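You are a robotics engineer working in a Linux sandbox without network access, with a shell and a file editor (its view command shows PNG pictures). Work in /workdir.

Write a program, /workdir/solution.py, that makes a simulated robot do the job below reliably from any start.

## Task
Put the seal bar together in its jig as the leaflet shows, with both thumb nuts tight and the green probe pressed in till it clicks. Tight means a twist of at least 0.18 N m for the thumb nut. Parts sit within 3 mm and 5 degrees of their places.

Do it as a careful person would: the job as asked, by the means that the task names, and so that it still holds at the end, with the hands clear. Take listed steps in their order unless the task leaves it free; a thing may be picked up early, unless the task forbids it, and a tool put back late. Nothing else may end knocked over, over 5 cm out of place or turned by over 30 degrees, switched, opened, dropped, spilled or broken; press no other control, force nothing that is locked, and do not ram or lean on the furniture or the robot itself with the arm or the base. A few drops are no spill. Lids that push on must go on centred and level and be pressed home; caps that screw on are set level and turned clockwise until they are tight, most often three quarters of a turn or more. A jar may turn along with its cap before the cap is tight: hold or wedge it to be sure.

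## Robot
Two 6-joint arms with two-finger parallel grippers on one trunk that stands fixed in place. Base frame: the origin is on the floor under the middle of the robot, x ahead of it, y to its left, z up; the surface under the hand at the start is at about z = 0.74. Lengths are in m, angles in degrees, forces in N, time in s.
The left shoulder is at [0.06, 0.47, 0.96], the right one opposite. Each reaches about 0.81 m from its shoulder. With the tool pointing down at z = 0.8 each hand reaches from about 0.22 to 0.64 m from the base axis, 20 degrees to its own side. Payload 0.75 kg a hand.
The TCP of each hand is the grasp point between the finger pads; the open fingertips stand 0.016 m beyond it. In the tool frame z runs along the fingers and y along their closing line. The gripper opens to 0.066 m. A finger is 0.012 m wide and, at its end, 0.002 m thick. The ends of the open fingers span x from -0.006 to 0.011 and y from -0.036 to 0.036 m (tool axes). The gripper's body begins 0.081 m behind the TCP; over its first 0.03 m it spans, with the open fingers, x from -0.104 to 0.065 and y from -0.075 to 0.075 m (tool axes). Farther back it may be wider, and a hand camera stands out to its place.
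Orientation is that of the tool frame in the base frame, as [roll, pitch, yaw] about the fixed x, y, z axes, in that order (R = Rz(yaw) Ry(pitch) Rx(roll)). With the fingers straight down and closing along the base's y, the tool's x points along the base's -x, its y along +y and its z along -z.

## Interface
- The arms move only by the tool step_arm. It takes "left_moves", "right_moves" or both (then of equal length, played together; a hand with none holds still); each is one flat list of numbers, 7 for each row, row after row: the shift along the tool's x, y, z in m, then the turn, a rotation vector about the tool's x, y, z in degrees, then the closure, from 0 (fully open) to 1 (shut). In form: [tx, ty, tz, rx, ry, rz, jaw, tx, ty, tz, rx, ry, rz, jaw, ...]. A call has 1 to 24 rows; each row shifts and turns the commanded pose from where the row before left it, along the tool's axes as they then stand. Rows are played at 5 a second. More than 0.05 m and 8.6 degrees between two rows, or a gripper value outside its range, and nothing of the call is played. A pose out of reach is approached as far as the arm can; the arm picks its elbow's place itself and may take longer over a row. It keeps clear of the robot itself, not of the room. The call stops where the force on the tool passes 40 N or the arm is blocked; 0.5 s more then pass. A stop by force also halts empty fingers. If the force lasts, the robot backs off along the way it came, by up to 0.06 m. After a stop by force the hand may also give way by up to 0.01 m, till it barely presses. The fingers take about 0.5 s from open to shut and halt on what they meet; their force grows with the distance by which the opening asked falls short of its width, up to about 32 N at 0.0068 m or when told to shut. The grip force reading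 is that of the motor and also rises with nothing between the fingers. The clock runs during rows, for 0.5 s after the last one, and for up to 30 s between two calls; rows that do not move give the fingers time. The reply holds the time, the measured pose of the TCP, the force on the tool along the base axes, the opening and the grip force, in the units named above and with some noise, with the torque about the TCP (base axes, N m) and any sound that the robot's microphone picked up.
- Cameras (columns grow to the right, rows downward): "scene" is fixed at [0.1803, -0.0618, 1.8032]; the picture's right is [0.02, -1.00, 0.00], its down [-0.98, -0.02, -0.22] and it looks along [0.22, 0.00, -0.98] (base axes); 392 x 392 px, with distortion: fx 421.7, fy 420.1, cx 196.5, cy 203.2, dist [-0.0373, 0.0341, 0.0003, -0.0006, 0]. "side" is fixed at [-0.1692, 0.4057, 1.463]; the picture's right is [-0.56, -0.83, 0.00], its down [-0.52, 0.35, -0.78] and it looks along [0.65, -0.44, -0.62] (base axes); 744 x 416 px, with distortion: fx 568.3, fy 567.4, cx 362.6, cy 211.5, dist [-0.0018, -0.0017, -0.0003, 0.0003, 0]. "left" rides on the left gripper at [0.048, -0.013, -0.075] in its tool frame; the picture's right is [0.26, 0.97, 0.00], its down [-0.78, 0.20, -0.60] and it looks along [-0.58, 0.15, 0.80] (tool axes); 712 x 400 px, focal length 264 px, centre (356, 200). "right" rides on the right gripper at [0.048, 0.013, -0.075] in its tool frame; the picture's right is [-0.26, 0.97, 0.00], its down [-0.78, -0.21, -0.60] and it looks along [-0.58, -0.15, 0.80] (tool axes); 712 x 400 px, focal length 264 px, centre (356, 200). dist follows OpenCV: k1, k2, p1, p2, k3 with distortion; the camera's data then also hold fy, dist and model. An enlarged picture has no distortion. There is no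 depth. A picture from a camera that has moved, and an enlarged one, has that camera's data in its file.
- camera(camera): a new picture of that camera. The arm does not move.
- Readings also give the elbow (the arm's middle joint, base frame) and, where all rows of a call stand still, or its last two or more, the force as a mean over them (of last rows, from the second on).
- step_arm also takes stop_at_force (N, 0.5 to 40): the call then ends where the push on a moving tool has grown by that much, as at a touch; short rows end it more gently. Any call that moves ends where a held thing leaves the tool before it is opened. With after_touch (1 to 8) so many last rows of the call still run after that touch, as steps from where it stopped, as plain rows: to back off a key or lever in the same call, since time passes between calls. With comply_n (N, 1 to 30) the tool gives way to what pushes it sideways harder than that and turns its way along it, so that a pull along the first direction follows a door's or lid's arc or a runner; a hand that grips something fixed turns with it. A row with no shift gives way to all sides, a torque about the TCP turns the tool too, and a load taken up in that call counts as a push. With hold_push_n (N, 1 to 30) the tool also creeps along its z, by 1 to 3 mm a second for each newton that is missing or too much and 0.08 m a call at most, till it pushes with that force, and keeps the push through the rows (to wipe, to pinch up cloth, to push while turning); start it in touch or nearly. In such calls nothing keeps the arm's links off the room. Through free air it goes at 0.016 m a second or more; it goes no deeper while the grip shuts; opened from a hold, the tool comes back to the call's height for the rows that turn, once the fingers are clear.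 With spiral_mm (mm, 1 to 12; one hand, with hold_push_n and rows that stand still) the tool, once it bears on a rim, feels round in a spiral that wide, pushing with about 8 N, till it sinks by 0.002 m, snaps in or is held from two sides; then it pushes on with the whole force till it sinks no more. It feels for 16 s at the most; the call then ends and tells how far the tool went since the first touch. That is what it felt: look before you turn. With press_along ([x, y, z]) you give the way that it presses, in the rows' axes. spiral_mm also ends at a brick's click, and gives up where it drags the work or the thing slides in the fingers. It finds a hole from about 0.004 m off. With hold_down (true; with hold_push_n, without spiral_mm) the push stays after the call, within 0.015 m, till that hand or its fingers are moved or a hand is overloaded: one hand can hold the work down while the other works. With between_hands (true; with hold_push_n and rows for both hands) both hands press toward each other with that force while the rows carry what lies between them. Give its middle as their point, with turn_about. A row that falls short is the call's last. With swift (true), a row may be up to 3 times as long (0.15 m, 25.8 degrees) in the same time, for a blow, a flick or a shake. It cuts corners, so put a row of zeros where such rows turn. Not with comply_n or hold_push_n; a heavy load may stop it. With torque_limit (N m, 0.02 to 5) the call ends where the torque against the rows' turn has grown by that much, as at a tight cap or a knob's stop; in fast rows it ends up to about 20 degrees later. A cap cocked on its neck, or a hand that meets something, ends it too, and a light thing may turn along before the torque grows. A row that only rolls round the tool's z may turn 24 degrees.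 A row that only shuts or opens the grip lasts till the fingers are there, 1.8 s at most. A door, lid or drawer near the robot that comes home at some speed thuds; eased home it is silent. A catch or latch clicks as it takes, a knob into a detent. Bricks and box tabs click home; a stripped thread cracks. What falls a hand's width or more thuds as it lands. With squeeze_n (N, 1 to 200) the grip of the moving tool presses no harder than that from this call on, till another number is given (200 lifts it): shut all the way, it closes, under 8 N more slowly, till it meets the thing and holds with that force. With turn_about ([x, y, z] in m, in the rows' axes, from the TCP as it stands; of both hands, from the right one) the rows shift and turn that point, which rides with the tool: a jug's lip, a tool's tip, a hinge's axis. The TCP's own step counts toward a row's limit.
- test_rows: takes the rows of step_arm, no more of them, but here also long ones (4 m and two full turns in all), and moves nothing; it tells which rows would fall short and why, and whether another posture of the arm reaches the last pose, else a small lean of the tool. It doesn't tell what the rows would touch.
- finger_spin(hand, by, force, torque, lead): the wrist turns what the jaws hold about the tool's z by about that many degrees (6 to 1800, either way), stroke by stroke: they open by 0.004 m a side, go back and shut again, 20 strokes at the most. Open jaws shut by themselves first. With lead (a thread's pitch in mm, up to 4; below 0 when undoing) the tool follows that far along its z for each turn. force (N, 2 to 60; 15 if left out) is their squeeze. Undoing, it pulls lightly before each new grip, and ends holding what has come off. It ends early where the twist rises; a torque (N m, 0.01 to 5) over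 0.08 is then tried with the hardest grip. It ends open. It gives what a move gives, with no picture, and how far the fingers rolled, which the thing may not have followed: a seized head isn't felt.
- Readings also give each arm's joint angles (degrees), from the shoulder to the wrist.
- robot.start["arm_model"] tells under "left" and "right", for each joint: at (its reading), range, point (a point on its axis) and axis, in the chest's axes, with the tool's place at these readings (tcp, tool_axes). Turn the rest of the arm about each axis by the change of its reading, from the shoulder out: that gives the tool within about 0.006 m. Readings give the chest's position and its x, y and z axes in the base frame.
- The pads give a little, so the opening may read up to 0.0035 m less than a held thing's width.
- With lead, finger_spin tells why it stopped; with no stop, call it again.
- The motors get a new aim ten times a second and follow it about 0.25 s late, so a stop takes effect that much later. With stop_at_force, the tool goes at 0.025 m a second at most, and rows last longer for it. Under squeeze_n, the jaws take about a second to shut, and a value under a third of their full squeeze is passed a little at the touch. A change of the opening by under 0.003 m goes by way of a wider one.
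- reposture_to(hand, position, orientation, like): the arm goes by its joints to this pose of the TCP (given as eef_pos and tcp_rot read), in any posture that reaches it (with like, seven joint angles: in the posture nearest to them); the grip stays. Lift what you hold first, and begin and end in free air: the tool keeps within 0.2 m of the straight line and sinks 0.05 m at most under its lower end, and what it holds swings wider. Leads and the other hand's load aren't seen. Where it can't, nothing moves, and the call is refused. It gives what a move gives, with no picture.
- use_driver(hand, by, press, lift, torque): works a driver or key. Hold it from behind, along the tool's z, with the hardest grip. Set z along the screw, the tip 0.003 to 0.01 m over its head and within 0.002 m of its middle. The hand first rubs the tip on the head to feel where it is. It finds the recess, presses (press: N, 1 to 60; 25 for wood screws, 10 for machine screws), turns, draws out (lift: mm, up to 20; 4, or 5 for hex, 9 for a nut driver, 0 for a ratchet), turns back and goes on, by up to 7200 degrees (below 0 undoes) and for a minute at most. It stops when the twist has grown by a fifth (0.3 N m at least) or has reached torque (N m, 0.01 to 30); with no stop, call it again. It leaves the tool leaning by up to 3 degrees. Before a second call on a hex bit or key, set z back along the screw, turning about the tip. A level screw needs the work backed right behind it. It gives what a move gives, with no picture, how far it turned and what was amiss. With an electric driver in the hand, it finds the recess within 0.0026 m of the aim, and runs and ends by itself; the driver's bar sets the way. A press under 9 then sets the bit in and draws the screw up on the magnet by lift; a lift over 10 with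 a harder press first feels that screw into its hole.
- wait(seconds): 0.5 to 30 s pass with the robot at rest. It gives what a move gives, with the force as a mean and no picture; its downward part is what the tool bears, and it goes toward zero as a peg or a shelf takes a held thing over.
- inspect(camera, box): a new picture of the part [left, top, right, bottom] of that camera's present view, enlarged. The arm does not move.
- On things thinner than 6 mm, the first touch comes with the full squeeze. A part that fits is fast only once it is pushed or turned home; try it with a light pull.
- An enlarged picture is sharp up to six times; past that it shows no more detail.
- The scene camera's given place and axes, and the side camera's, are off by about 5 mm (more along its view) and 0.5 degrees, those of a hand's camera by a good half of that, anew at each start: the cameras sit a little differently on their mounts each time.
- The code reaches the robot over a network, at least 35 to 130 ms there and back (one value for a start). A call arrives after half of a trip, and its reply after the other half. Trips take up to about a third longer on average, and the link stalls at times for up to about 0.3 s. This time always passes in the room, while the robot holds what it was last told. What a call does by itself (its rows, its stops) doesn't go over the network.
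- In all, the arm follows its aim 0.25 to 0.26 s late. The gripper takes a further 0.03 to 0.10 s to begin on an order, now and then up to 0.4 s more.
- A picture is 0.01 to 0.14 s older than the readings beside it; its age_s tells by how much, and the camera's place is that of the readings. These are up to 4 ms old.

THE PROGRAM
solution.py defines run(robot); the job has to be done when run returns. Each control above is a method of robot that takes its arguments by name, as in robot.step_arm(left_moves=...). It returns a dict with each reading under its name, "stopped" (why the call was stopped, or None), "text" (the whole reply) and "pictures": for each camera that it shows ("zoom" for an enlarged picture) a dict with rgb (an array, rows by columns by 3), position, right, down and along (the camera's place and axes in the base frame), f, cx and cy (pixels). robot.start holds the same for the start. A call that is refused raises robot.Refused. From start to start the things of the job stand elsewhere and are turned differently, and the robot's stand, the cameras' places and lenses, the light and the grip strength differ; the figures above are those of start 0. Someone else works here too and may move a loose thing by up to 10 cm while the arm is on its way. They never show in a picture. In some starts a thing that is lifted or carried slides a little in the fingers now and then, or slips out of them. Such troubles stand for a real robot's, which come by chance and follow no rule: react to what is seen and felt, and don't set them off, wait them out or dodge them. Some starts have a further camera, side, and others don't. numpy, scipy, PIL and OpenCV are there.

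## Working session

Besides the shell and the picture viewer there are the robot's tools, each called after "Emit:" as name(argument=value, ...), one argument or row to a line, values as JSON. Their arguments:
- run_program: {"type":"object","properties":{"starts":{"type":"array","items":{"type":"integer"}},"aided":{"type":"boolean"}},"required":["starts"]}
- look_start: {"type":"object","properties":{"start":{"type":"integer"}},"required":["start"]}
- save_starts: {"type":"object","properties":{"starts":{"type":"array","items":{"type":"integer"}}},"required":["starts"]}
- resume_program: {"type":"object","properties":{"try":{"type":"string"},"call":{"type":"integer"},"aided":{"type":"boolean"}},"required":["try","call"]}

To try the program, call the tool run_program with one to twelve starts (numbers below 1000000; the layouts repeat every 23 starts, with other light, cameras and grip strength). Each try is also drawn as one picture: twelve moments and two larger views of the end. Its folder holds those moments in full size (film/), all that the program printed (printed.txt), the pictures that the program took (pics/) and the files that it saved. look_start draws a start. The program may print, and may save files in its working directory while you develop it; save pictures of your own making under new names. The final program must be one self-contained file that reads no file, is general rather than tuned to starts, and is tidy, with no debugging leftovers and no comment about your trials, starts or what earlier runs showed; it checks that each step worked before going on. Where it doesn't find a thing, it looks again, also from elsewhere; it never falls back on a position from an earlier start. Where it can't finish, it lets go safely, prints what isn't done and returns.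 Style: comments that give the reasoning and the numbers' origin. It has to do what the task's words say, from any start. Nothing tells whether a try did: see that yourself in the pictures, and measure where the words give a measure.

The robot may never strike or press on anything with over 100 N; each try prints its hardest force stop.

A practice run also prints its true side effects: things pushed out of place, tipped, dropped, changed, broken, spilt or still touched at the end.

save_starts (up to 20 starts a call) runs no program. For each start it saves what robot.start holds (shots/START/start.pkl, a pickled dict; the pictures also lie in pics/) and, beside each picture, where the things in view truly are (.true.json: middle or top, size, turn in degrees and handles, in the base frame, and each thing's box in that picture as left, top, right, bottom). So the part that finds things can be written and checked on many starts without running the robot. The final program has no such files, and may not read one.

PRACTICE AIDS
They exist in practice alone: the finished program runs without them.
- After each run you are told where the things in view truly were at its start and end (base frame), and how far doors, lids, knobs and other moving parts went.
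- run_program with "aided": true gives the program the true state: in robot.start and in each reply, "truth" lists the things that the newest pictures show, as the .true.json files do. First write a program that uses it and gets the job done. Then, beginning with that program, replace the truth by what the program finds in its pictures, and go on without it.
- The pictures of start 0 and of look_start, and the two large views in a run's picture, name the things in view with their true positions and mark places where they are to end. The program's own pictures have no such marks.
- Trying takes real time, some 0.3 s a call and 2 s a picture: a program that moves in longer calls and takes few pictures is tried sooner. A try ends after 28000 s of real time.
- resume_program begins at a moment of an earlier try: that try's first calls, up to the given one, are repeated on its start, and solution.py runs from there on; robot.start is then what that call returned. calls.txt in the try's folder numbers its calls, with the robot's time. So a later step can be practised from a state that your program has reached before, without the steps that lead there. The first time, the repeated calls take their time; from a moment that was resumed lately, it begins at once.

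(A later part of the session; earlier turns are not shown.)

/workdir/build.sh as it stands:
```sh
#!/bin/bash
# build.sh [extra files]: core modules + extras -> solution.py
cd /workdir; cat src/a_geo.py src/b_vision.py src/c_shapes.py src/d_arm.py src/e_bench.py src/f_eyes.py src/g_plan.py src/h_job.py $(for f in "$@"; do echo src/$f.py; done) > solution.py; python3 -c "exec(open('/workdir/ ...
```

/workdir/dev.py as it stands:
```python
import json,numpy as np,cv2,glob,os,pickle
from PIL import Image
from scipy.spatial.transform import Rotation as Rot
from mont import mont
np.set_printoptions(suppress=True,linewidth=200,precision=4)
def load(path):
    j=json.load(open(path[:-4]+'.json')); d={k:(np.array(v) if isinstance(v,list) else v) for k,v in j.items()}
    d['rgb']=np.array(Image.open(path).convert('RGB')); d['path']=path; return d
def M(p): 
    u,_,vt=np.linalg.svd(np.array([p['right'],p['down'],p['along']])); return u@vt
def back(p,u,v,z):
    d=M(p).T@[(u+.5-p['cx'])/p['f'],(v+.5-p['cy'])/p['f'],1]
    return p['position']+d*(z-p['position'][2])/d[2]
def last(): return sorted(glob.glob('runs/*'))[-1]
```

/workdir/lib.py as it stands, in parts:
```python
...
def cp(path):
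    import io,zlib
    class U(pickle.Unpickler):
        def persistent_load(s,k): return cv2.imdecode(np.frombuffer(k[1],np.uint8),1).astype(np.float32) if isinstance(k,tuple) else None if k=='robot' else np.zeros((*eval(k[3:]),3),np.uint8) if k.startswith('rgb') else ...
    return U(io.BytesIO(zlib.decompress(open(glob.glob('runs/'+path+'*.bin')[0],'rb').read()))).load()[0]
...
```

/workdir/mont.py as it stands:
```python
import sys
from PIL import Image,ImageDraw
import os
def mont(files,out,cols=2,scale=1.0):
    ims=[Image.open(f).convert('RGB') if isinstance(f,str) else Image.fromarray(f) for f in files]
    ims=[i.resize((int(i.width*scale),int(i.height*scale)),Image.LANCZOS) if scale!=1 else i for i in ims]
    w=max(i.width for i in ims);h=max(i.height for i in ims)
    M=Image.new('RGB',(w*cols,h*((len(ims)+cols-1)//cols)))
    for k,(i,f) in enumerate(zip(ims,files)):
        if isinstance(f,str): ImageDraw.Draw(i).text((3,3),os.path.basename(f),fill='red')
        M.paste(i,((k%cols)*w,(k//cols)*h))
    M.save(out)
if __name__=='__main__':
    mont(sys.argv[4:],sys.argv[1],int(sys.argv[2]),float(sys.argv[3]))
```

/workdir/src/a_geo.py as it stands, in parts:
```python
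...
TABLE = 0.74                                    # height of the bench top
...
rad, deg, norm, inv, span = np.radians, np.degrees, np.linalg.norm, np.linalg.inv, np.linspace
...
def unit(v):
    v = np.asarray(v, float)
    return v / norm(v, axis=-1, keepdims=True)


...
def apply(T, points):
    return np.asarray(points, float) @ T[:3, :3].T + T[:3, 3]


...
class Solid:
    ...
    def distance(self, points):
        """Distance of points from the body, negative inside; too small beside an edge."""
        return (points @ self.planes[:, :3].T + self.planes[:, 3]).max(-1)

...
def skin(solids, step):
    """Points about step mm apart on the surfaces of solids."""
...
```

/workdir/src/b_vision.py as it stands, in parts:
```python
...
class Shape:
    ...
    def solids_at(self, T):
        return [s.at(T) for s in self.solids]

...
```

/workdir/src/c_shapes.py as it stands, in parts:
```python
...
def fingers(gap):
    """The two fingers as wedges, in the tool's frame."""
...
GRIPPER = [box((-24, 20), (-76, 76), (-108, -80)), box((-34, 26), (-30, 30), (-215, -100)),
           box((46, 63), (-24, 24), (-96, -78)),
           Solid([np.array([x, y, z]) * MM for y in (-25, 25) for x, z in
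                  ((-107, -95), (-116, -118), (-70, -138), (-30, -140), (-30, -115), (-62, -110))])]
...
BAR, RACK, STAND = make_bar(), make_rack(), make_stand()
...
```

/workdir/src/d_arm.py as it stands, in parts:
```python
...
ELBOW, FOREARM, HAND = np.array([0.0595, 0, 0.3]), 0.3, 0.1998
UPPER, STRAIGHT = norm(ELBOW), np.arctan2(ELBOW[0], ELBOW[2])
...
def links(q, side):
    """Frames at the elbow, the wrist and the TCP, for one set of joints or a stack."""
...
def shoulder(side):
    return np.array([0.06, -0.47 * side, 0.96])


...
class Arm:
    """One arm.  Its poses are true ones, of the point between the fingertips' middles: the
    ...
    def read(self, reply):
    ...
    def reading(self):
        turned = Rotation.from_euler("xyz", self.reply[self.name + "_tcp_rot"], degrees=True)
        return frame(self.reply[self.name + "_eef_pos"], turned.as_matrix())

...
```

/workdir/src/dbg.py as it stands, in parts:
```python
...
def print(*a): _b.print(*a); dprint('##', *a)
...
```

View /workdir/v/a.png

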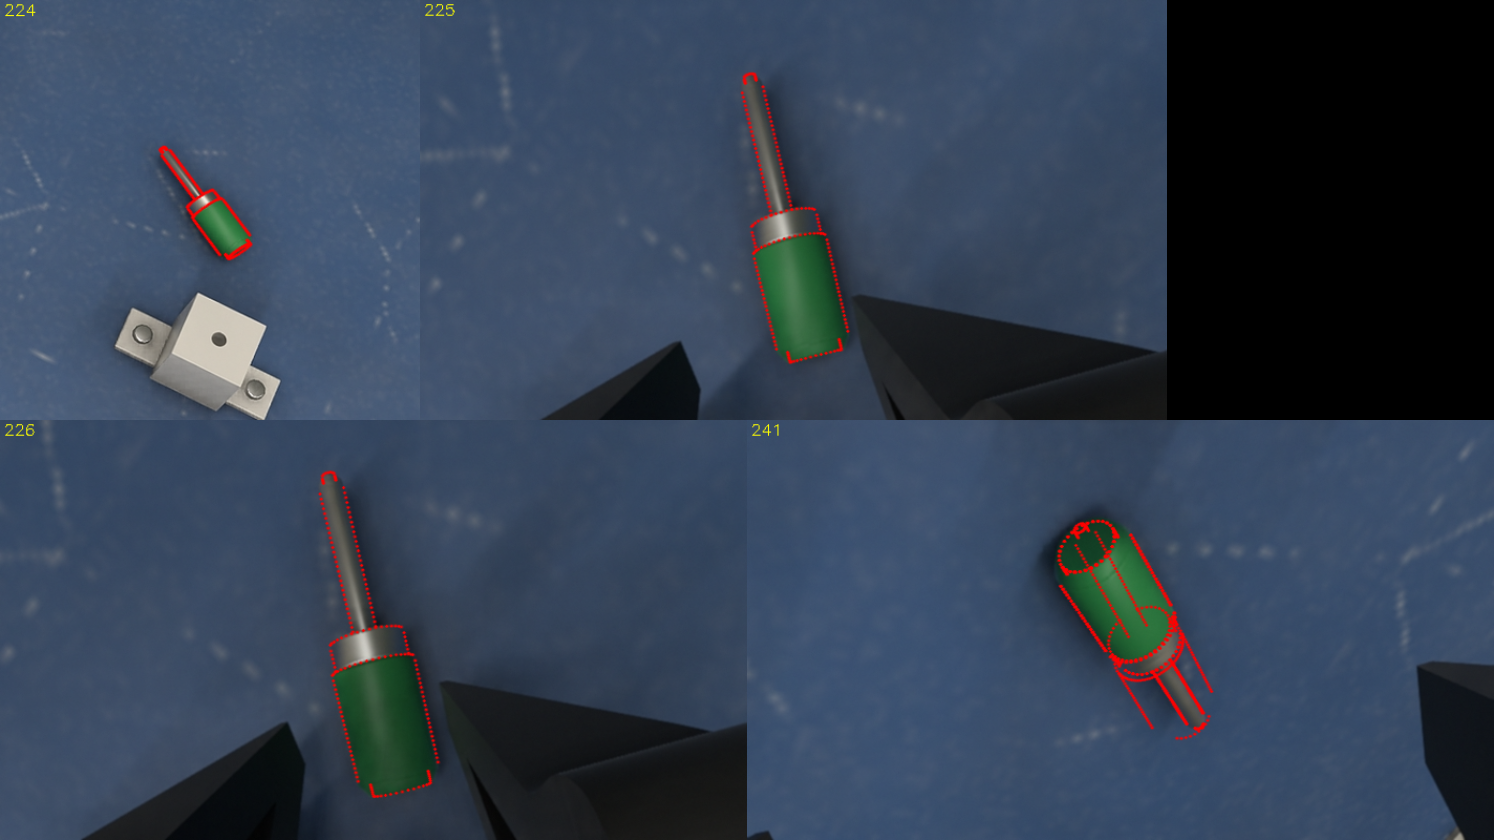

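```bash
cd /workdir && cat src/c_shapes.py | sed -n 75,148p; cat > q12.py <<'E'
from lib import *
np.set_printoptions(suppress=True,precision=1,linewidth=220)
_,calls=pickle.load(open('runs/031_start56/log.pkl','rb'))
job=cp('031_start56/cp_trouble_821')
for i in (488,492,503,507,529,535):
    T=calls[i]['pose']
    for name,pts in (('fingers',skin(fingers(0.03),2)),('body',skin(GRIPPER,4))):
        P=apply(T,pts)
        d=np.min([s.distance(P) for s in STAND.solids_at(job.fixtures[STAND])],0); k=d.argmin()
        print(i,name,'to stand %.1f'%(d[k]*1e3),'at tool',pts[k]*1e3,'in stand',apply(inv(job.fixtures[STAND]),P[k])*1e3,'lowest over table %.1f'%((P[:,2].min()-TABLE)*1e3))
E
python3 q12.py
```

```text
    return s


def make_probe():
    """Along y, about the middle of its handle; the tip is at -y."""
    s = Shape()
    s.tube((0, -13, 0), (0, 11, 0), 9, GREEN, (True, False))
    s.tube((0, 11, 0), (0, 14, 0), 6.5, GREEN, (False, True))
    s.tube((0, -19, 0), (0, -13, 0), 8, ANY, (True, False))
    s.tube((0, -50, 0), (0, -19, 0), 2.5, ANY, (False, False))
    s.tube((0, -52, 0), (0, -50, 0), 1.3, ANY, (True, False))
    s.patch((-6, 0, 6), span(-11, 11, 6), 5, GREEN)
    s.patch((-3, 3), -17, 5, ANY)
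    s.patch(0, span(-49, -23, 10), 2, ANY)
    s.patch((-14, 14), span(-14, 14, 4), 0, BLUE)
    s.patch((-7, 7), span(-48, -28, 3), 0, BLUE)
    s.patch((-6, 0, 6), 20, 0, BLUE)
    return s


def make_rack():
    """The heaters' rack, about the middle of its foot."""
    s = Shape()
    s.block((-50.4, 50.4), (-73, 73), (0, 3), LIGHT, "z")
    s.solids += [box((-45, 45), (y - 5.5, y + 5.5), (3, 23)) for y in (-55, 55)]
    s.patch((-46, -10, 0, 10, 46), span(-66, 66, 8), 3, ANY)
    s.patch((-58, 58), span(-66, 66, 10), 0, BLUE)
    s.patch((-46, -9, 0, 9, 46), (-81, 81), 0, BLUE)
    return s


def make_stand():
    """The probe's stand, a block between two flat ears, about the middle of its foot."""
    s = Shape()
    s.block((-18, 18), (-18, 18), (0.5, 40), ANY)
    s.block((-12, 12), (-40, 40), (0, 3.5), ANY, "z")
    s.circle((0, 0, 40), EZ, 3.3, ANY, hole=True)
    s.solids.append(box((-6, 6), (-36, 36), (3, 6)))
    s.patch(span(-14, 14, 4), span(-14, 14, 4), 40, LIGHT)
    s.patch((-8, 8), (-36, -24, 24, 36), 3.5, ANY)
    s.patch((-8, 8), (-50, 50), 0, BLUE)
    s.patch((-22, 22), (-42, 42), 0, BLUE)
    s.patch((-38, 38), (-10, 0, 10), 20, BLUE)
    return s


def fingertips(gap):
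    """The edges of the last 20 mm of the fingers, which the hand's camera sees against the bench."""
    s = Shape()
    for side in (-1, 1):
        y = side * (gap / MM / 2 - 0.43)
        s.line((-4.9, y, 16), (4.9, y, 16), -EZ, -side * EY, DARK, 0.7)
        s.line((-4.9, y, 16), (-11.65, y + side * 1.8, -4), EX, -side * EY, DARK, 1)
        s.line((4.9, y + side * 2.05, 16), (8.85, y + side * 10.9, -4), -side * EY, EX, DARK, 1)
    return s


def fingers(gap):
    """The two fingers as wedges, in the tool's frame."""
    blade = [(-5, 16, 2), (5, 16, 2), (-12, -4, 8), (-22, -56, 27), (17, -38, 26), (-18, -80, 27), (15, -80, 27)]
    knuckle = [(17, -38, 25), (26, -50, 27), (27, -60, 27), (15, -66, 27), (-19, -66, 27), (-30, -58, 27),
               (-30, -42, 25), (-18, -36, 22)]
    return [Solid([np.array([x, side * (gap / MM / 2 + y), z]) * MM for x, z, thick in part for y in (0, thick)])
            for side in (-1, 1) for part in (blade, knuckle)]


# The rest of the hand: rail, motor, the camera in use and the spare one opposite; and the arm.
GRIPPER = [box((-24, 20), (-76, 76), (-108, -80)), box((-34, 26), (-30, 30), (-215, -100)),
           box((46, 63), (-24, 24), (-96, -78)),
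           Solid([np.array([x, y, z]) * MM for y in (-25, 25) for x, z in
                  ((-107, -95), (-116, -118), (-70, -138), (-30, -140), (-30, -115), (-62, -110))])]
LOWER_ARM, UPPER_ARM = box((-40, 40), (-48, 48), (-330, 20)), box((-100, 40), (-55, 55), (-330, 45))
BAR, RACK, STAND = make_bar(), make_rack(), make_stand()
DECK = box((0, 184), (-600, 600), (700, 841))   # the robot's own, in the base frame
488 fingers to stand 4.9 at tool [-30. -40. -42.] in stand [12.5 -8.4 44.9] lowest over table 6.2
488 body to stand 40.8 at tool [-24. -76. -80.] in stand [-25.1  -0.2  80.8] lowest over table 54.5
492 fingers to stand 5.0 at tool [-30. -40. -42.] in stand [11.7 -8.1 45. ] lowest over table 6.2
492 body to stand 41.0 at tool [-24. -76. -80.] in stand [-25.9   0.1  81. ] lowest over table 54.9
503 fingers to stand 3.9 at tool [-30. -40. -42.] in stand [ 14.  -12.4  43.9] lowest over table 4.9
503 body to stand 40.1 at tool [-24. -76. -80.] in stand [-23.3  -3.6  80.1] lowest over table 53.9
507 fingers to stand 6.2 at tool [-17.5 -34.2 -34.4] in stand [24.1  3.2 46.2] lowest over table 8.2
507 body to stand 43.1 at tool [-24. -76. -80.] in stand [-26.    1.6  83.1] lowest over table 56.1
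529 fingers to stand 5.5 at tool [-18. -37. -36.] in stand [22.2  2.6 45.5] lowest over table 3.3
529 body to stand 42.9 at tool [-24.   21.7 -80. ] in stand [ 59.5 -48.6  82.9] lowest over table 62.4
535 fingers to stand 5.8 at tool [-18. -37. -36.] in stand [22.1  2.4 45.8] lowest over table 3.6
535 body to stand 43.5 at tool [-24. -76. -80.] in stand [-23.5   3.   83.5] lowest over table 63.7
```

```bash
cd /workdir && python3 - <<'E'
import json,glob
f=sorted(glob.glob('shots/10/pics/*scene*.true.json'))[0]
d=json.load(open(f))
for t in (d if isinstance(d,list) else d.get('things',d)): print(t)
E
cat q4.py; cat src/e_bench.py | sed -n 1,70p
```

```text
{'name': 'cartridge heater', 'centre': [0.519, 0.34, 0.76], 'size': [0.182, 0.017, 0.017], 'yaw': -90.0, 'tilt': 11, 'foot_top_z': [0.75, 0.77], 'box': [144, 145, 179, 184]}
{'name': 'cartridge heater', 'centre': [0.573, 0.34, 0.76], 'size': [0.182, 0.017, 0.017], 'yaw': -90.0, 'tilt': 11, 'foot_top_z': [0.75, 0.77], 'box': [157, 138, 191, 175]}
{'name': 'heater clamp', 'centre': [0.443, 0.356, 0.748], 'size': [0.16, 0.054, 0.016], 'yaw': -84.0, 'tilt': 0, 'foot_top_z': [0.74, 0.756], 'box': [129, 155, 162, 196]}
{'name': 'insulating plate', 'centre': [0.417, -0.087, 0.75], 'size': [0.16, 0.054, 0.01], 'yaw': -75.0, 'tilt': 4, 'foot_top_z': [0.74, 0.761], 'box': [191, 259, 246, 305]}
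{'name': 'thumb nut', 'centre': [0.369, 0.22, 0.749], 'size': [0.028, 0.028, 0.019], 'yaw': 88.0, 'tilt': 0, 'foot_top_z': [0.74, 0.759], 'box': [140, 211, 149, 221]}
{'name': 'thumb nut', 'centre': [0.604, -0.104, 0.749], 'size': [0.028, 0.028, 0.019], 'yaw': -118.0, 'tilt': 0, 'foot_top_z': [0.74, 0.759], 'box': [265, 243, 274, 253]}
{'name': 'temperature probe', 'centre': [0.682, -0.208, 0.749], 'size': [0.018, 0.018, 0.066], 'yaw': -32.0, 'tilt': 90, 'foot_top_z': [0.74, 0.758], 'box': [309, 249, 317, 270]}
{'name': 'small rusk box', 'centre': [0.392, -0.956, 0.817], 'size': [0.04, 0.048, 0.075], 'yaw': -93.0, 'tilt': 0, 'foot_top_z': [0.78, 0.855]}
{'name': 'small rusk box', 'centre': [0.474, -0.956, 0.817], 'size': [0.04, 0.048, 0.075], 'yaw': -89.0, 'tilt': 0, 'foot_top_z': [0.78, 0.855]}
{'name': 'small rusk box', 'centre': [0.556, -0.958, 0.817], 'size': [0.04, 0.048, 0.075], 'yaw': -87.0, 'tilt': 0, 'foot_top_z': [0.78, 0.855]}
{'name': 'seal bar', 'centre': [0.525, 0.05, 0.778], 'size': [0.198, 0.058, 0.059], 'yaw': -90.0, 'tilt': 0, 'foot_top_z': [0.748, 0.807], 'box': [191, 197, 246, 256]}
{'name': 'small rusk box', 'centre': [0.39, -1.042, 0.817], 'size': [0.04, 0.048, 0.075], 'yaw': -88.0, 'tilt': 0, 'foot_top_z': [0.78, 0.855]}
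{'name': 'small rusk box', 'centre': [0.638, -0.956, 0.817], 'size': [0.04, 0.048, 0.075], 'yaw': -93.0, 'tilt': 0, 'foot_top_z': [0.78, 0.855]}
{'name': 'small rusk box', 'centre': [0.475, -1.039, 0.817], 'size': [0.04, 0.048, 0.075], 'yaw': -90.0, 'tilt': 0, 'foot_top_z': [0.78, 0.855]}
from lib import *
import time
np.set_printoptions(suppress=True,precision=3,linewidth=200)
for name,kind in (('029_start52/cp_trouble_240',CLAMP),('029_start22/cp_left5',CLAMP),('024_start8/cp_left5',CLAMP),('024_start1/cp_left5',CLAMP),('024_start8/cp_left4',PLATE),('029_start58/cp_left4',PLATE),('029_start22/cp_left7',HEATER),('024_start7/cp_left1',PROBE)):
    j=cp(name); j.mishaps=0; j.standing=getattr(j,'standing',[])
    parts=[p for p in j.loose if p.kind is kind]; seat=j.bar@j.unplaced[0][1]
    t=time.time()
    try:
        m,p=j.plan(parts,seat,True)
        print(name,m.arm.name,round(m.mark),'direct' if m.target is seat else m.target[:3,3],inv(p.pose)@m.pick[:,3],round(time.time()-t,1))
    except Exception as e: print(name,repr(e))


# ---------------------------------------------------------------- the bench

# The plan of the bench, in cells of 1 mm: rows along x, columns along y.
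CORNER = np.array([0.1, -0.7])
GRID = np.dstack(np.mgrid[:820, :1400]) * MM + CORNER


def cells(points):
    """Row and column of the plan under each point."""
    index = np.clip(np.rint((points[..., :2] - CORNER) / MM), 0, np.array(GRID.shape[:2]) - 1)
    return tuple(np.moveaxis(index.astype(int), -1, 0))


def disc(radius):
    return cv2.getStructuringElement(cv2.MORPH_ELLIPSE, (2 * radius + 1, 2 * radius + 1))


def wider_than(mask, radius):
    """The parts of a mask into which a disc of that radius fits."""
    core = cv2.distanceTransform(mask.astype(np.uint8), cv2.DIST_L2, 5) > radius
    return cv2.distanceTransform((~core).astype(np.uint8), cv2.DIST_L2, 5) <= radius + 1


def plan_view(shots, height):
    """The colours that the pictures show, laid on a level plane so high above the bench."""
    points = np.dstack([GRID[::2, ::2], np.full(GRID[::2, ::2].shape[:2], TABLE + height)])
    plan = np.full(points.shape[:2], UNSEEN, np.uint8)
    for shot in shots:
        plan = np.where(plan == UNSEEN, shot.plan(points), plan)
    return plan.repeat(2, 0).repeat(2, 1)


def candidates(shape, rest, shots, yaws, count=4):
    """The poses on the bench, the likeliest first, at which the shape's patches lie on their
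    colours.  rest is its pose over the point of the bench top that it stands on."""
    points, colour = apply(rest, shape.patches[:, :3]), shape.patches[:, 3].astype(int)
    own = np.flatnonzero(colour != BLUE)
    plan = plan_view(shots, points[own, 2].mean())
    suits = np.stack([cv2.blur(SUITS[c][plan], (3, 3)) for c in range(len(SUITS))])
    # Only where its innermost patch fits, on things much smaller than the leaflet.  The deck is
    # left out of that measure, for a part may lie against it.
    key = own[norm(points[own, :2], axis=1).argmin()]
    ahead = GRID[..., 0] > DECK.corners[:, 0].max() + 6 * MM
    likely = (suits[colour[key]] > 0.7) & ahead & ~wider_than((plan != BLUE) & ahead, 75)
    where = GRID[::3, ::3][likely[::3, ::3]]
    if len(where) == 0:
        return []
    scores = np.array([suits[(colour, *cells(where[:, None] + ((points - points[key]) @ rot(EZ, yaw).T)[:, :2]))]
                       .mean(1) for yaw in yaws])
    found = []
    while len(found) < count and scores.max() > 0.62:
        turn, k = np.unravel_index(scores.argmax(), scores.shape)
        R = rot(EZ, yaws[turn])
        found.append(frame(np.r_[where[k] - (R @ points[key])[:2], TABLE], R) @ rest)
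        scores[:, norm(where - where[k], axis=1) < 20 * MM] = 0
    return found


class Relief:
    """How high things stand on the bench, for keeping the hand and its load clear of them."""

    def __init__(self, heights):
        self.heights, self.grown = heights, {}

    def plus(self, solids):
        heights = self.heights.copy()
        for solid in solids:
            (top, left), (bottom, right) = np.transpose(cells(np.array([solid.corners.min(0), solid.corners.max(0)])))
```

```bash
cd /workdir && ls runs/037_start84/pics | wc -l; cat pz.py; awk '{print $NF}' runs/037_start84/calls.txt | uniq -c | awk '{n+=$1; if($1>25) print n-$1+1, n, $2}' | head -20; cat runs/038_start63/printed.txt | cut -c1-400 | head -30
```

```text
562
# pz.py RUN last_n | idx... : montage of a clean run's own pictures
import glob,json,os,sys,numpy as np,cv2
from PIL import Image
from mont import mont
d='runs/'+sys.argv[1]; fs=sorted(glob.glob(d+'/pics/*_zoom.png'),key=lambda f:int(os.path.basename(f).split('_')[0]))
calls=[l.split() for l in open(d+'/calls.txt') if l.split()[-1]=='inspect']
assert len(calls)==len(fs),(len(calls),len(fs))
by={int(c[0]):f for c,f in zip(calls,fs)}; tm={int(c[0]):c[1] for c in calls}
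a=sys.argv[4:]
if a[0]=='r': ks=[k for k in by if int(a[1])<=k<=int(a[2]) and (len(a)>3 or json.load(open(by[k][:-4]+'.json'))['position'][2]<1.5)]
else: ks=list(map(int,a))
ims=[]
for k in ks:
    j=json.load(open(by[k][:-4]+'.json')); im=np.array(Image.open(by[k]).convert('RGB'))
    if im.shape[1]<700: im=np.pad(im,((0,400-im.shape[0]),(0,712-im.shape[1]),(0,0)))
    cv2.putText(im,str(k),(5,36),0,1.2,(255,255,0),2); ims.append(im); print(k,tm[k],np.round(j['position'],3),np.round(j['along'],2))
mont(ims,'v/a.png',int(sys.argv[2]),float(sys.argv[3]))
265 315 step_arm
494 617 step_arm
627 705 step_arm
817 990 step_arm
1108 1133 step_arm
clock: 1198.0
left_eef_pos: [0.2626, 0.4674, 1.0244]
left_tcp_rot: [-175.1, 0.4, -178.5]
left_contact_force: [1.7, -0.1, -0.3]
left_moment: [-0.02, -0.04, -0.03]
left_finger_gap: 0.0656
left_finger_force: 0.0
left_joint angles: [-4.0, -29.8, 0.0, 124.9, 4.9, 84.8, -3.0]
left_elbow: [-0.0358, 0.4628, 1.2494]
right_eef_pos: [0.5158, -0.09, 0.9056]
right_tcp_rot: [179.9, 8.9, -61.3]
right_contact_force: [0.7, 0.2, -2.5]
right_moment: [0.05, -0.03, 0.04]
right_finger_gap: 0.0404
right_finger_force: 0.2
right_joint angles: [36.9, 64.2, 0.0, 13.1, 8.9, 101.4, -80.0]
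right_elbow: [0.2968, -0.2935, 1.038]
right hand out of reach, approached as far as the arm can: row 1 (row 1: the arm is stretched; short by 0.04 m and 1.0 degrees)
right joints allow a turn about the tool's z of: [250.0, -90.0]
chest position: [0.0001, -0.0002, 0.9599]
chest axes: [[1.0, 0.0, 0.0], [0.0, 1.0, 0.0], [0.0, 0.0, 1.0]]
clock: 1199.2
left_eef_pos: [0.2626, 0.4674, 1.0244]
left_tcp_rot: [-175.1, 0.4, -178.5]
left_contact_force: [0.9, -0.9, 0.6]
left_mean force: [1.9, 0.29, 0.22]
left_moment: [-0.04, -0.03, -0.03]
left_finger_gap: 0.0656
left_finger_force: 0.1
left_joint angles: [-4.0, -29.8, 0.0, 124.9, 4.9, 84.8, -3.0]
```

```bash
cd /workdir && python3 pz.py 037_start84 4 0.5 r 440 815 | tail -40; sed -n '478,494p;617,630p' runs/037_start84/calls.txt | tr '\n' ';'
```

```text
450 641.5 [0.36  0.017 0.946] [ 0.9   0.4  -0.17]
460 650.8 [0.524 0.115 0.887] [ 0.63  0.57 -0.53]
461 651.5 [0.36  0.017 0.946] [ 0.9   0.4  -0.17]
462 651.6 [0.36  0.017 0.946] [ 0.9   0.4  -0.17]
474 663.8 [0.523 0.117 0.873] [ 0.63  0.57 -0.53]
475 664.5 [0.36  0.017 0.946] [ 0.9   0.4  -0.17]
476 664.6 [0.36  0.017 0.946] [ 0.9   0.4  -0.17]
482 673.1 [0.514 0.11  0.93 ] [ 0.63  0.57 -0.52]
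483 673.7 [0.36  0.017 0.946] [ 0.9   0.4  -0.17]
484 673.9 [0.36  0.017 0.946] [ 0.9   0.4  -0.17]
490 691.0 [0.573 0.217 0.94 ] [-0.06 -0.61 -0.79]
493 699.9 [0.548 0.12  0.92 ] [ 0.17  0.66 -0.74]
618 1113.7 [0.363 0.061 0.886] [ 0.96  0.23 -0.17]
619 1113.8 [0.363 0.061 0.885] [ 0.96  0.23 -0.17]
623 1123.5 [0.582 0.221 0.907] [-0.12 -0.66 -0.74]
626 1132.3 [0.557 0.107 0.924] [ 0.24  0.67 -0.7 ]
706 1267.3 [0.523 0.126 0.942] [ 0.58  0.43 -0.69]
707 1267.7 [0.409 0.033 0.929] [ 0.89  0.29 -0.34]
708 1267.8 [0.409 0.033 0.93 ] [ 0.89  0.29 -0.34]
721 1296.9 [ 0.563 -0.124  0.83 ] [ 0.97  0.16 -0.19]
723 1298.8 [ 0.583 -0.116  0.799] [ 0.97  0.16 -0.2 ]
729 1306.7 [ 0.583 -0.116  0.803] [ 0.97  0.16 -0.2 ]
732 1315.5 [ 0.348 -0.     0.797] [ 0.97  0.16 -0.16]
753 1348.4 [0.337 0.039 0.849] [ 0.89 -0.15 -0.42]
756 1351.3 [0.349 0.034 0.822] [ 0.89 -0.15 -0.43]
761 1358.0 [0.352 0.031 0.83 ] [ 0.89 -0.14 -0.43]
763 1362.8 [0.499 0.083 0.883] [ 0.85 -0.29 -0.44]
771 1376.4 [0.501 0.084 0.881] [ 0.85 -0.28 -0.44]
772 1377.1 [ 0.612 -0.173  0.956] [-0.28  0.94 -0.19]
773 1377.2 [ 0.612 -0.173  0.956] [-0.28  0.94 -0.19]
777 1380.7 [0.503 0.084 0.877] [ 0.84 -0.29 -0.46]
778 1381.4 [ 0.612 -0.173  0.957] [-0.28  0.94 -0.19]
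779 1381.5 [ 0.612 -0.173  0.957] [-0.28  0.94 -0.19]
798 1400.8 [0.503 0.084 0.865] [ 0.84 -0.29 -0.47]
799 1401.7 [ 0.612 -0.174  0.958] [-0.28  0.94 -0.19]
800 1401.8 [ 0.612 -0.174  0.958] [-0.28  0.94 -0.19]
806 1410.4 [0.488 0.09  0.916] [ 0.83 -0.28 -0.48]
807 1411.3 [ 0.612 -0.174  0.959] [-0.28  0.94 -0.19]
808 1411.5 [ 0.612 -0.174  0.959] [-0.28  0.94 -0.19]
813 1426.4 [0.56  0.142 0.875] [ 0.15 -0.93 -0.33]
478 667.0 s step_arm;479 668.6 s step_arm;480 670.6 s step_arm;481 673.0 s step_arm;482 673.1 s inspect;483 673.7 s inspect;484 673.9 s inspect;485 674.6 s inspect;486 681.1 s step_arm;487 682.7 s step_arm;488 688.3 s step_arm;489 690.9 s step_arm;490 691.0 s inspect;491 697.0 s step_arm;492 699.8 s step_arm;493 699.9 s inspect;494 702.6 s step_arm;617 1113.6 s step_arm;618 1113.7 s inspect;619 1113.8 s inspect;620 1115.0 s inspect;621 1120.9 s step_arm;622 1123.5 s step_arm;623 1123.5 s inspect;624 1129.5 s step_arm;625 1132.3 s step_arm;626 1132.3 s inspect;627 1135.5 s step_arm;628 1136.5 s step_arm;629 1137.8 s step_arm;630 1138.8 s step_arm;
```

View /workdir/v/a.png

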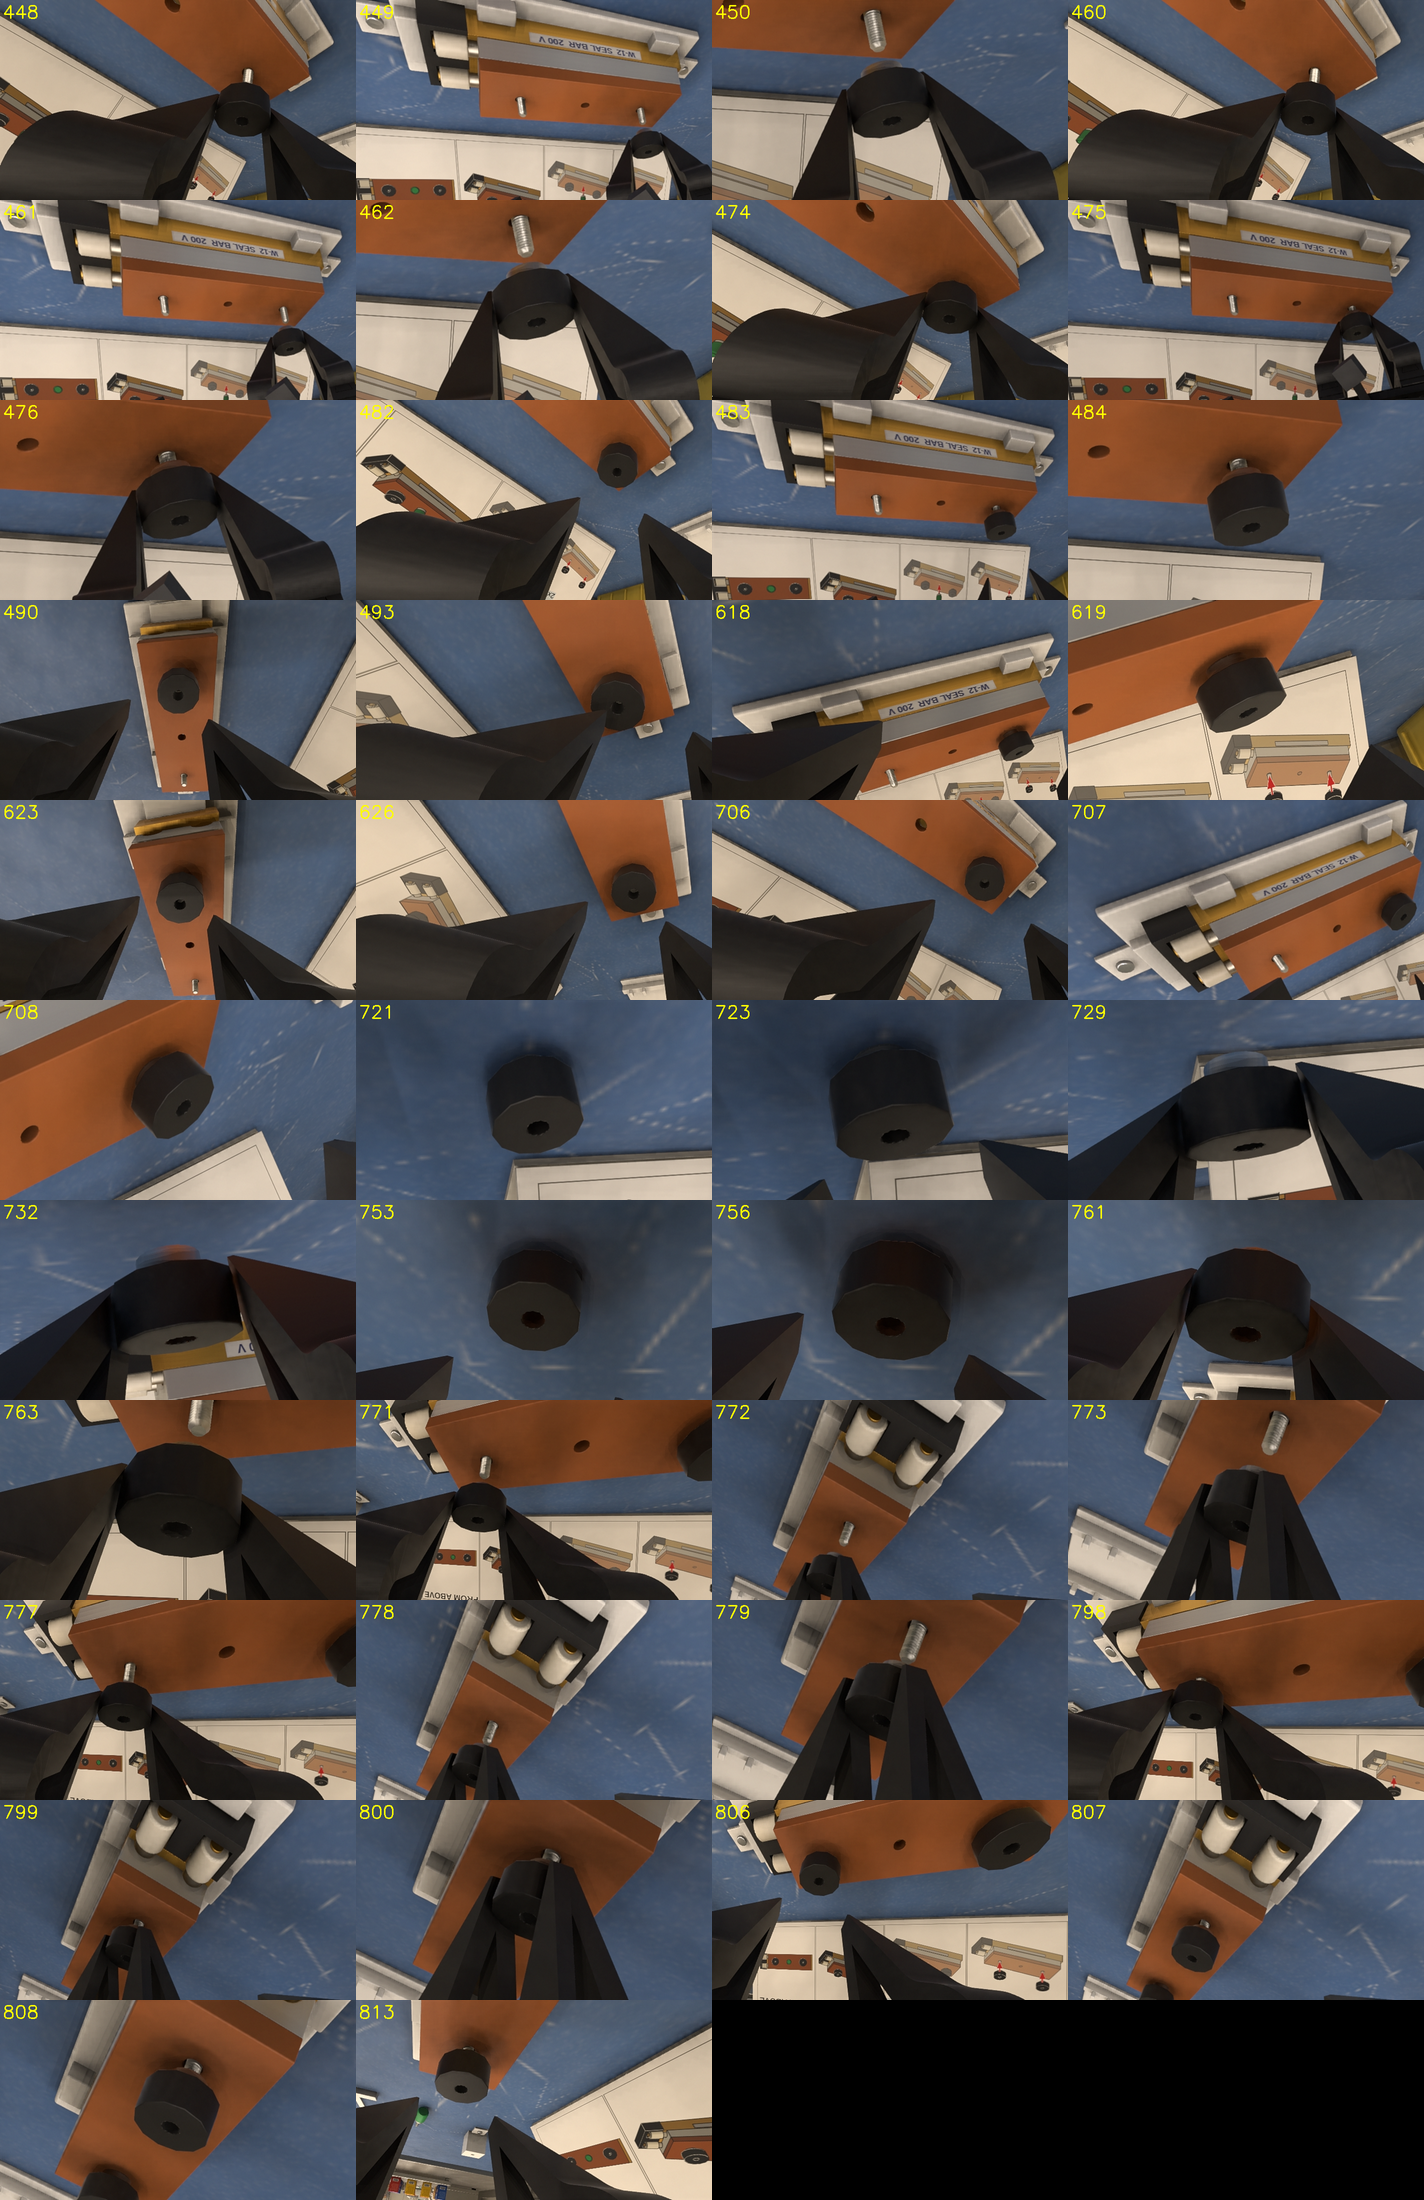

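```bash
cd /workdir && sed -n '894,925p' runs/037_start101/calls.txt | tr '\n' ';'; echo; cat runs/037_start101/printed.txt; cat src/x10.py; cat > q13.py <<'E'
from lib import *
import re
np.set_printoptions(suppress=True,precision=1,linewidth=220)
# aims beyond the shoulder's end without a message, and the lag right after stops
n=0
for d in sorted(glob.glob('runs/0[23]*/log.pkl')):
    if '023_start4' in d: continue
    try: _,calls=pickle.load(open(d,'rb'))
    except Exception: continue
    a=np.array([deg(c['aim']) for c in calls]); 
    if len(a) and (a[:,1].max()>69.5 or a[:,2].min()<21): print(d.split('/')[1],'max shoulder',a[:,1].max().round(1),'min elbow',a[:,2].min().round(1))
_,calls=pickle.load(open('runs/031_start78/log.pkl','rb'))
for i,c in enumerate(calls):
    if c['stopped']:
        print(i,c['name'],c['stopped'][:150])
        for j in (i,i+1,i+2): print('    ',calls[j]['n'],deg(calls[j]['aim']),deg(calls[j]['q']),calls[j]['pose'][:3,3]*1e3)
E
python3 q13.py
```

```text
894 1494.8 s step_arm;895 1495.7 s step_arm;896 1498.4 s step_arm;897 1498.5 s inspect;898 1504.9 s step_arm;899 1507.8 s step_arm;900 1507.9 s inspect;901 1510.4 s step_arm;902 1511.6 s step_arm;903 1512.5 s step_arm;904 1513.9 s step_arm;905 1519.3 s step_arm;906 1524.4 s step_arm;907 1525.8 s step_arm;908 1531.2 s step_arm;909 1536.4 s step_arm;910 1537.8 s step_arm;911 1538.5 s step_arm;912 1540.1 s step_arm;913 1542.1 s step_arm;914 1547.6 s step_arm;915 1550.4 s step_arm;916 1557.1 s step_arm;917 1557.8 s step_arm;918 1557.9 s inspect;919 1558.0 s inspect;920 1559.7 s inspect;921 1569.2 s step_arm;922 1573.0 s step_arm;923 1573.8 s step_arm;924 1573.8 s inspect;925 1573.9 s inspect;
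While fitting the nut: it is not on its seat
While fitting the nut: the fingers missed the nut
While fitting the nut: it is not on its seat
While fitting the nut: it is not in view
While fitting the nut: it is not in view
While fitting the nut: it is not in view
While fitting the nut: it is not in view
While fitting the nut: it is not in view
While fitting the nut: it is not in view
Not fitted: nut, probe

def run(robot):
    r = robot.wait(seconds=1)
    robot.start = dict(r, pictures={c: robot.camera(camera=c)['pictures'][c] for c in ('scene', 'left', 'right')})
    job = Job(robot)
    for kind, seat in job.unplaced[:2]:
        job.stack = job.stack.plus(kind.shape, seat)
    del job.unplaced[:2]
    job.attempt("finding the parts", job.begin)
    checkpoint(job, 'left5')
    job.attempt("fitting", job.fit_next)
    job.withdraw()
023_start11 max shoulder 69.8 min elbow 27.8
023_start9 max shoulder 67.4 min elbow 18.0
025_start25 max shoulder 62.5 min elbow 17.3
025_start38 max shoulder 67.1 min elbow 20.1
029_start55 max shoulder 68.8 min elbow 19.8
031_start47 max shoulder 69.8 min elbow 28.7
031_start78 max shoulder 67.3 min elbow 18.6
356 left stopped in row 12 (left hand): the torque grew by the amount asked; the commanded pose is now the measured one
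     39 [-48.7  48.3  71.2  32.6  25.6 -45.2] [-48.7  48.3  71.2  32.6  25.6 -45.2] [519.3  10.7 814.8]
     3 [-48.7  48.3  71.2  32.6  25.6 -45.2] [-48.7  48.3  71.1  31.6  26.  -44.7] [518.   10.9 813.6]
     12 [-55.6  64.8  36.8  41.4  67.3 -80.9] [-55.2  64.6  36.2  40.8  67.8 -79.8] [520.3   6.6 824.3]
560 right stopped in row 21 (right hand): the torque grew by the amount asked; the commanded pose is now the measured one
     46 [39.  61.  37.1  1.9 76.7  0.6] [39.  61.  37.1  1.9 76.7  0.6] [526.1 -97.2 811.5]
     3 [39.  61.  37.1  1.9 76.7  0.6] [38.5 61.  37.1  1.6 76.8  0.3] [ 530.  -102.   811.4]
     22 [ 38.3  64.   29.6   5.2  85.4 -78.6] [ 38.5  63.4  30.1   4.9  85.4 -78.8] [523.7 -99.3 822.7]
627 right stopped in row 7 (right hand): the torque grew by the amount asked; the commanded pose is now the measured one
     46 [ 38.4  63.9  30.4   4.6  83.3 -57.8] [ 38.4  63.9  30.4   4.6  83.3 -57.8] [526.5 -97.8 816.6]
     3 [ 38.4  63.9  30.4   4.6  83.3 -57.8] [ 38.5  63.9  29.7   4.5  84.2 -58. ] [526.5 -97.9 820.6]
     7 [ 38.1  66.8  25.9   5.7  87.3 -78.4] [ 38.4  66.5  26.1   5.5  87.  -78.7] [524.2 -96.5 812.1]
```

```bash
cd /workdir && cat > src/x11.py <<'E'

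def run(robot):
    def brief(label, r):
        print('==', label)
        print('\n'.join(l for l in r['text'].split('\n') if not l.startswith(('chest', 'left_', 'right_elbow')) or 'left' in label and l.startswith(('left_eef', 'left_tcp', 'left_joint'))))
    def look():
        robot.camera(camera='right')
        r = robot.inspect(camera='scene', box=[190, 170, 300, 280])
        print([(t['name'], t['centre'], t.get('tilt')) for t in r.get('truth', []) if 'nut' in t['name']])
    r = robot.start
    brief('start', r)
    look()
    jaw = 1 - 0.04 / 0.066
    r = robot.step_arm(right_moves=[0, 0, 0, 0, 0, 0, jaw] * 3)
    brief('opened', r)
    look()
    r = robot.wait(seconds=2)
    look()
    def again(hand, r):
        try:
            r = robot.reposture_to(hand=hand, position=list(r[hand + '_eef_pos']), orientation=list(r[hand + '_tcp_rot']), like=list(r[hand + '_joint angles']))
            brief('reposture ' + hand, r)
        except robot.Refused as e:
            print('refused', e)
        return r
    brief('left before', r)
    r = again('left', r)
    r = again('left', r)
    def radial(r, far):
        arm = Arm.__new__(Arm); arm.name, arm.side = 'right', 1; arm.read(r)
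        wrist = links(arm.q, 1)[1][:3, 3] - shoulder(1)
        print('deficit mm', (UPPER + FOREARM - norm(wrist)) * 1e3)
        return list(arm.reading[:3, :3].T @ unit(wrist) * far) + [0, 0, 0, jaw]
    arm = Arm.__new__(Arm); arm.name, arm.side = 'right', 1; arm.read(r)
    r = robot.step_arm(right_moves=(list(arm.reading[:3, :3].T @ np.array([-0.005, -0.005, 0.025])) + [0, 0, 0, jaw]) * 3)
    brief('lifted', r)
    print(robot.test_rows(right_moves=radial(r, 0.05))['text'][:400])
    r0 = r
    r = again('right', r)
    print(robot.test_rows(right_moves=radial(r0, 0.05))['text'][:400])
    row = radial(r, 0.006)
    r = robot.step_arm(right_moves=row * 12)
    brief('out', r)
    radial(r, 0)
    r0 = r
    r = again('right', r)
    print(robot.test_rows(right_moves=radial(r0, 0.05))['text'][:400])
    r = robot.step_arm(right_moves=[-x for x in row[:6]] + [jaw])
    brief('back', r)
E
./build.sh x11
```

```text
(no output)
```

Emit:
resume_program(
  try="037_start101",
  call=906,
  aided=true,
)

```text
start 101: the program ran to its end; ended at 1536 s after 18 calls; force stops 0; side effects: none; picture: runs/039_start101/film.png
truly, at the start (base frame, m): cartridge heater middle [0.519, 0.24, 0.76], turned -90.0 degrees; cartridge heater middle [0.573, 0.24, 0.76], turned -90.0 degrees; heater clamp middle [0.413, 0.249, 0.748], turned 74.0 degrees; insulating plate middle [0.386, -0.238, 0.751], turned -178.0 degrees; thumb nut middle [0.582, -0.186, 0.749], turned -84.0 degrees; thumb nut middle [0.586, -0.118, 0.749], turned 180.0 degrees; temperature probe middle [0.528, -0.287, 0.749], turned -114.0 degrees; seal bar middle [0.525, -0.05, 0.778], turned -90.0 degrees; leaflet middle [0.753, -0.102, 0.873], turned -80.0 degrees
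truly, at the end (base frame, m): cartridge heater middle [0.508, -0.05, 0.768], turned -90.0 degrees; cartridge heater middle [0.54, -0.05, 0.768], turned -90.0 degrees; heater clamp middle [0.524, -0.035, 0.776], turned 90.0 degrees; insulating plate middle [0.525, -0.035, 0.789], turned -90.0 degrees; thumb nut middle [0.524, 0.016, 0.803], turned 65.0 degrees; thumb nut middle [0.503, -0.082, 0.808], turned 88.0 degrees; temperature probe middle [0.528, -0.287, 0.749], turned -114.0 degrees; seal bar middle [0.524, -0.05, 0.778], turned -90.0 degrees; leaflet middle [0.753, -0.102, 0.873], turned -80.0 degrees
ight_moment: [-0.05, 0.01, -0.03]
right_finger_gap: 0.0404
right_finger_force: 0.1
right_joint angles: [40.0, 54.6, 0.0, 36.1, -2.1, 89.5, 94.8]
right joints allow a turn about the tool's z of: [80.0, -270.0]
deficit mm 14.2343307155971
right hand would fall short: row 1 (row 1: the arm is stretched; short by 0.036 m and 0.0 degrees; no clear posture reaches the last pose from here; it does with the tool turned by [17.0, -25.0, 1.0] degrees about the base axes)
== reposture right
clock: 1532.5
right_eef_pos: [0.5047, -0.1069, 0.8705]
right_tcp_rot: [-178.3, 2.4, 125.3]
right_contact_force: [-12.6, -10.4, -1.0]
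right_moment: [0.05, -0.09, 0.02]
right_finger_gap: 0.0404
right_finger_force: 0.0
right_joint angles: [40.0, 55.3, 0.0, 36.9, -2.2, 89.6, 94.8]
deficit mm 14.2343307155971
right hand would fall short: row 1 (row 1: the arm is stretched; short by 0.037 m and 0.0 degrees; no clear posture reaches the last pose from here; it does with the tool turned by [17.0, -24.0, 1.0] degrees about the base axes)
deficit mm 15.142392247387226
== out
clock: 1533.8
right_eef_pos: [0.5147, -0.0983, 0.8715]
right_tcp_rot: [-178.0, 2.4, 124.9]
right_contact_force: [-6.7, -5.5, 0.6]
right_moment: [0.04, -0.05, -0.06]
right_finger_gap: 0.0404
right_finger_force: 0.0
right_joint angles: [40.0, 65.5, 0.0, 16.6, -2.2, 100.0, 94.7]
right hand out of reach, approached as far as the arm can: row 3 (row 3: joint 2 at its end (1 is at the shoulder); short by 0.003 m and 0.0 degrees)
right joints allow a turn about the tool's z of: [80.0, -270.0]
deficit mm 0.6752232608693287
== reposture right
clock: 1534.7
right_eef_pos: [0.5121, -0.1006, 0.8501]
right_tcp_rot: [-176.1, 2.5, 125.1]
right_contact_force: [7.4, 6.7, -1.7]
right_moment: [-0.04, 0.02, -0.01]
right_finger_gap: 0.0404
right_finger_force: 0.0
right_joint angles: [40.0, 66.5, 0.0, 18.8, -2.2, 98.7, 94.7]
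deficit mm 0.6752232608693287
right hand would fall short: row 1 (row 1: joint 2 at its end (1 is at the shoulder); short by 0.05 m and 0.0 degrees; no clear posture reaches the last pose from here; it does with the tool turned by [17.0, -25.0, 1.0] degrees about the base axes)
== back
clock: 1535.5
right_eef_pos: [0.5077, -0.1044, 0.8476]
right_tcp_rot: [-175.9, 2.6, 125.4]
right_contact_force: [12.7, 10.8, -1.6]
right_moment: [-0.02, -0.03, 0.07]
right_finger_gap: 0.0404
right_finger_force: 0.0
right_joint angles: [40.0, 62.2, 0.0, 28.0, -2.2, 94.1, 94.6]
right joints allow a turn about the tool's z of: [80.0, -270.0]
```

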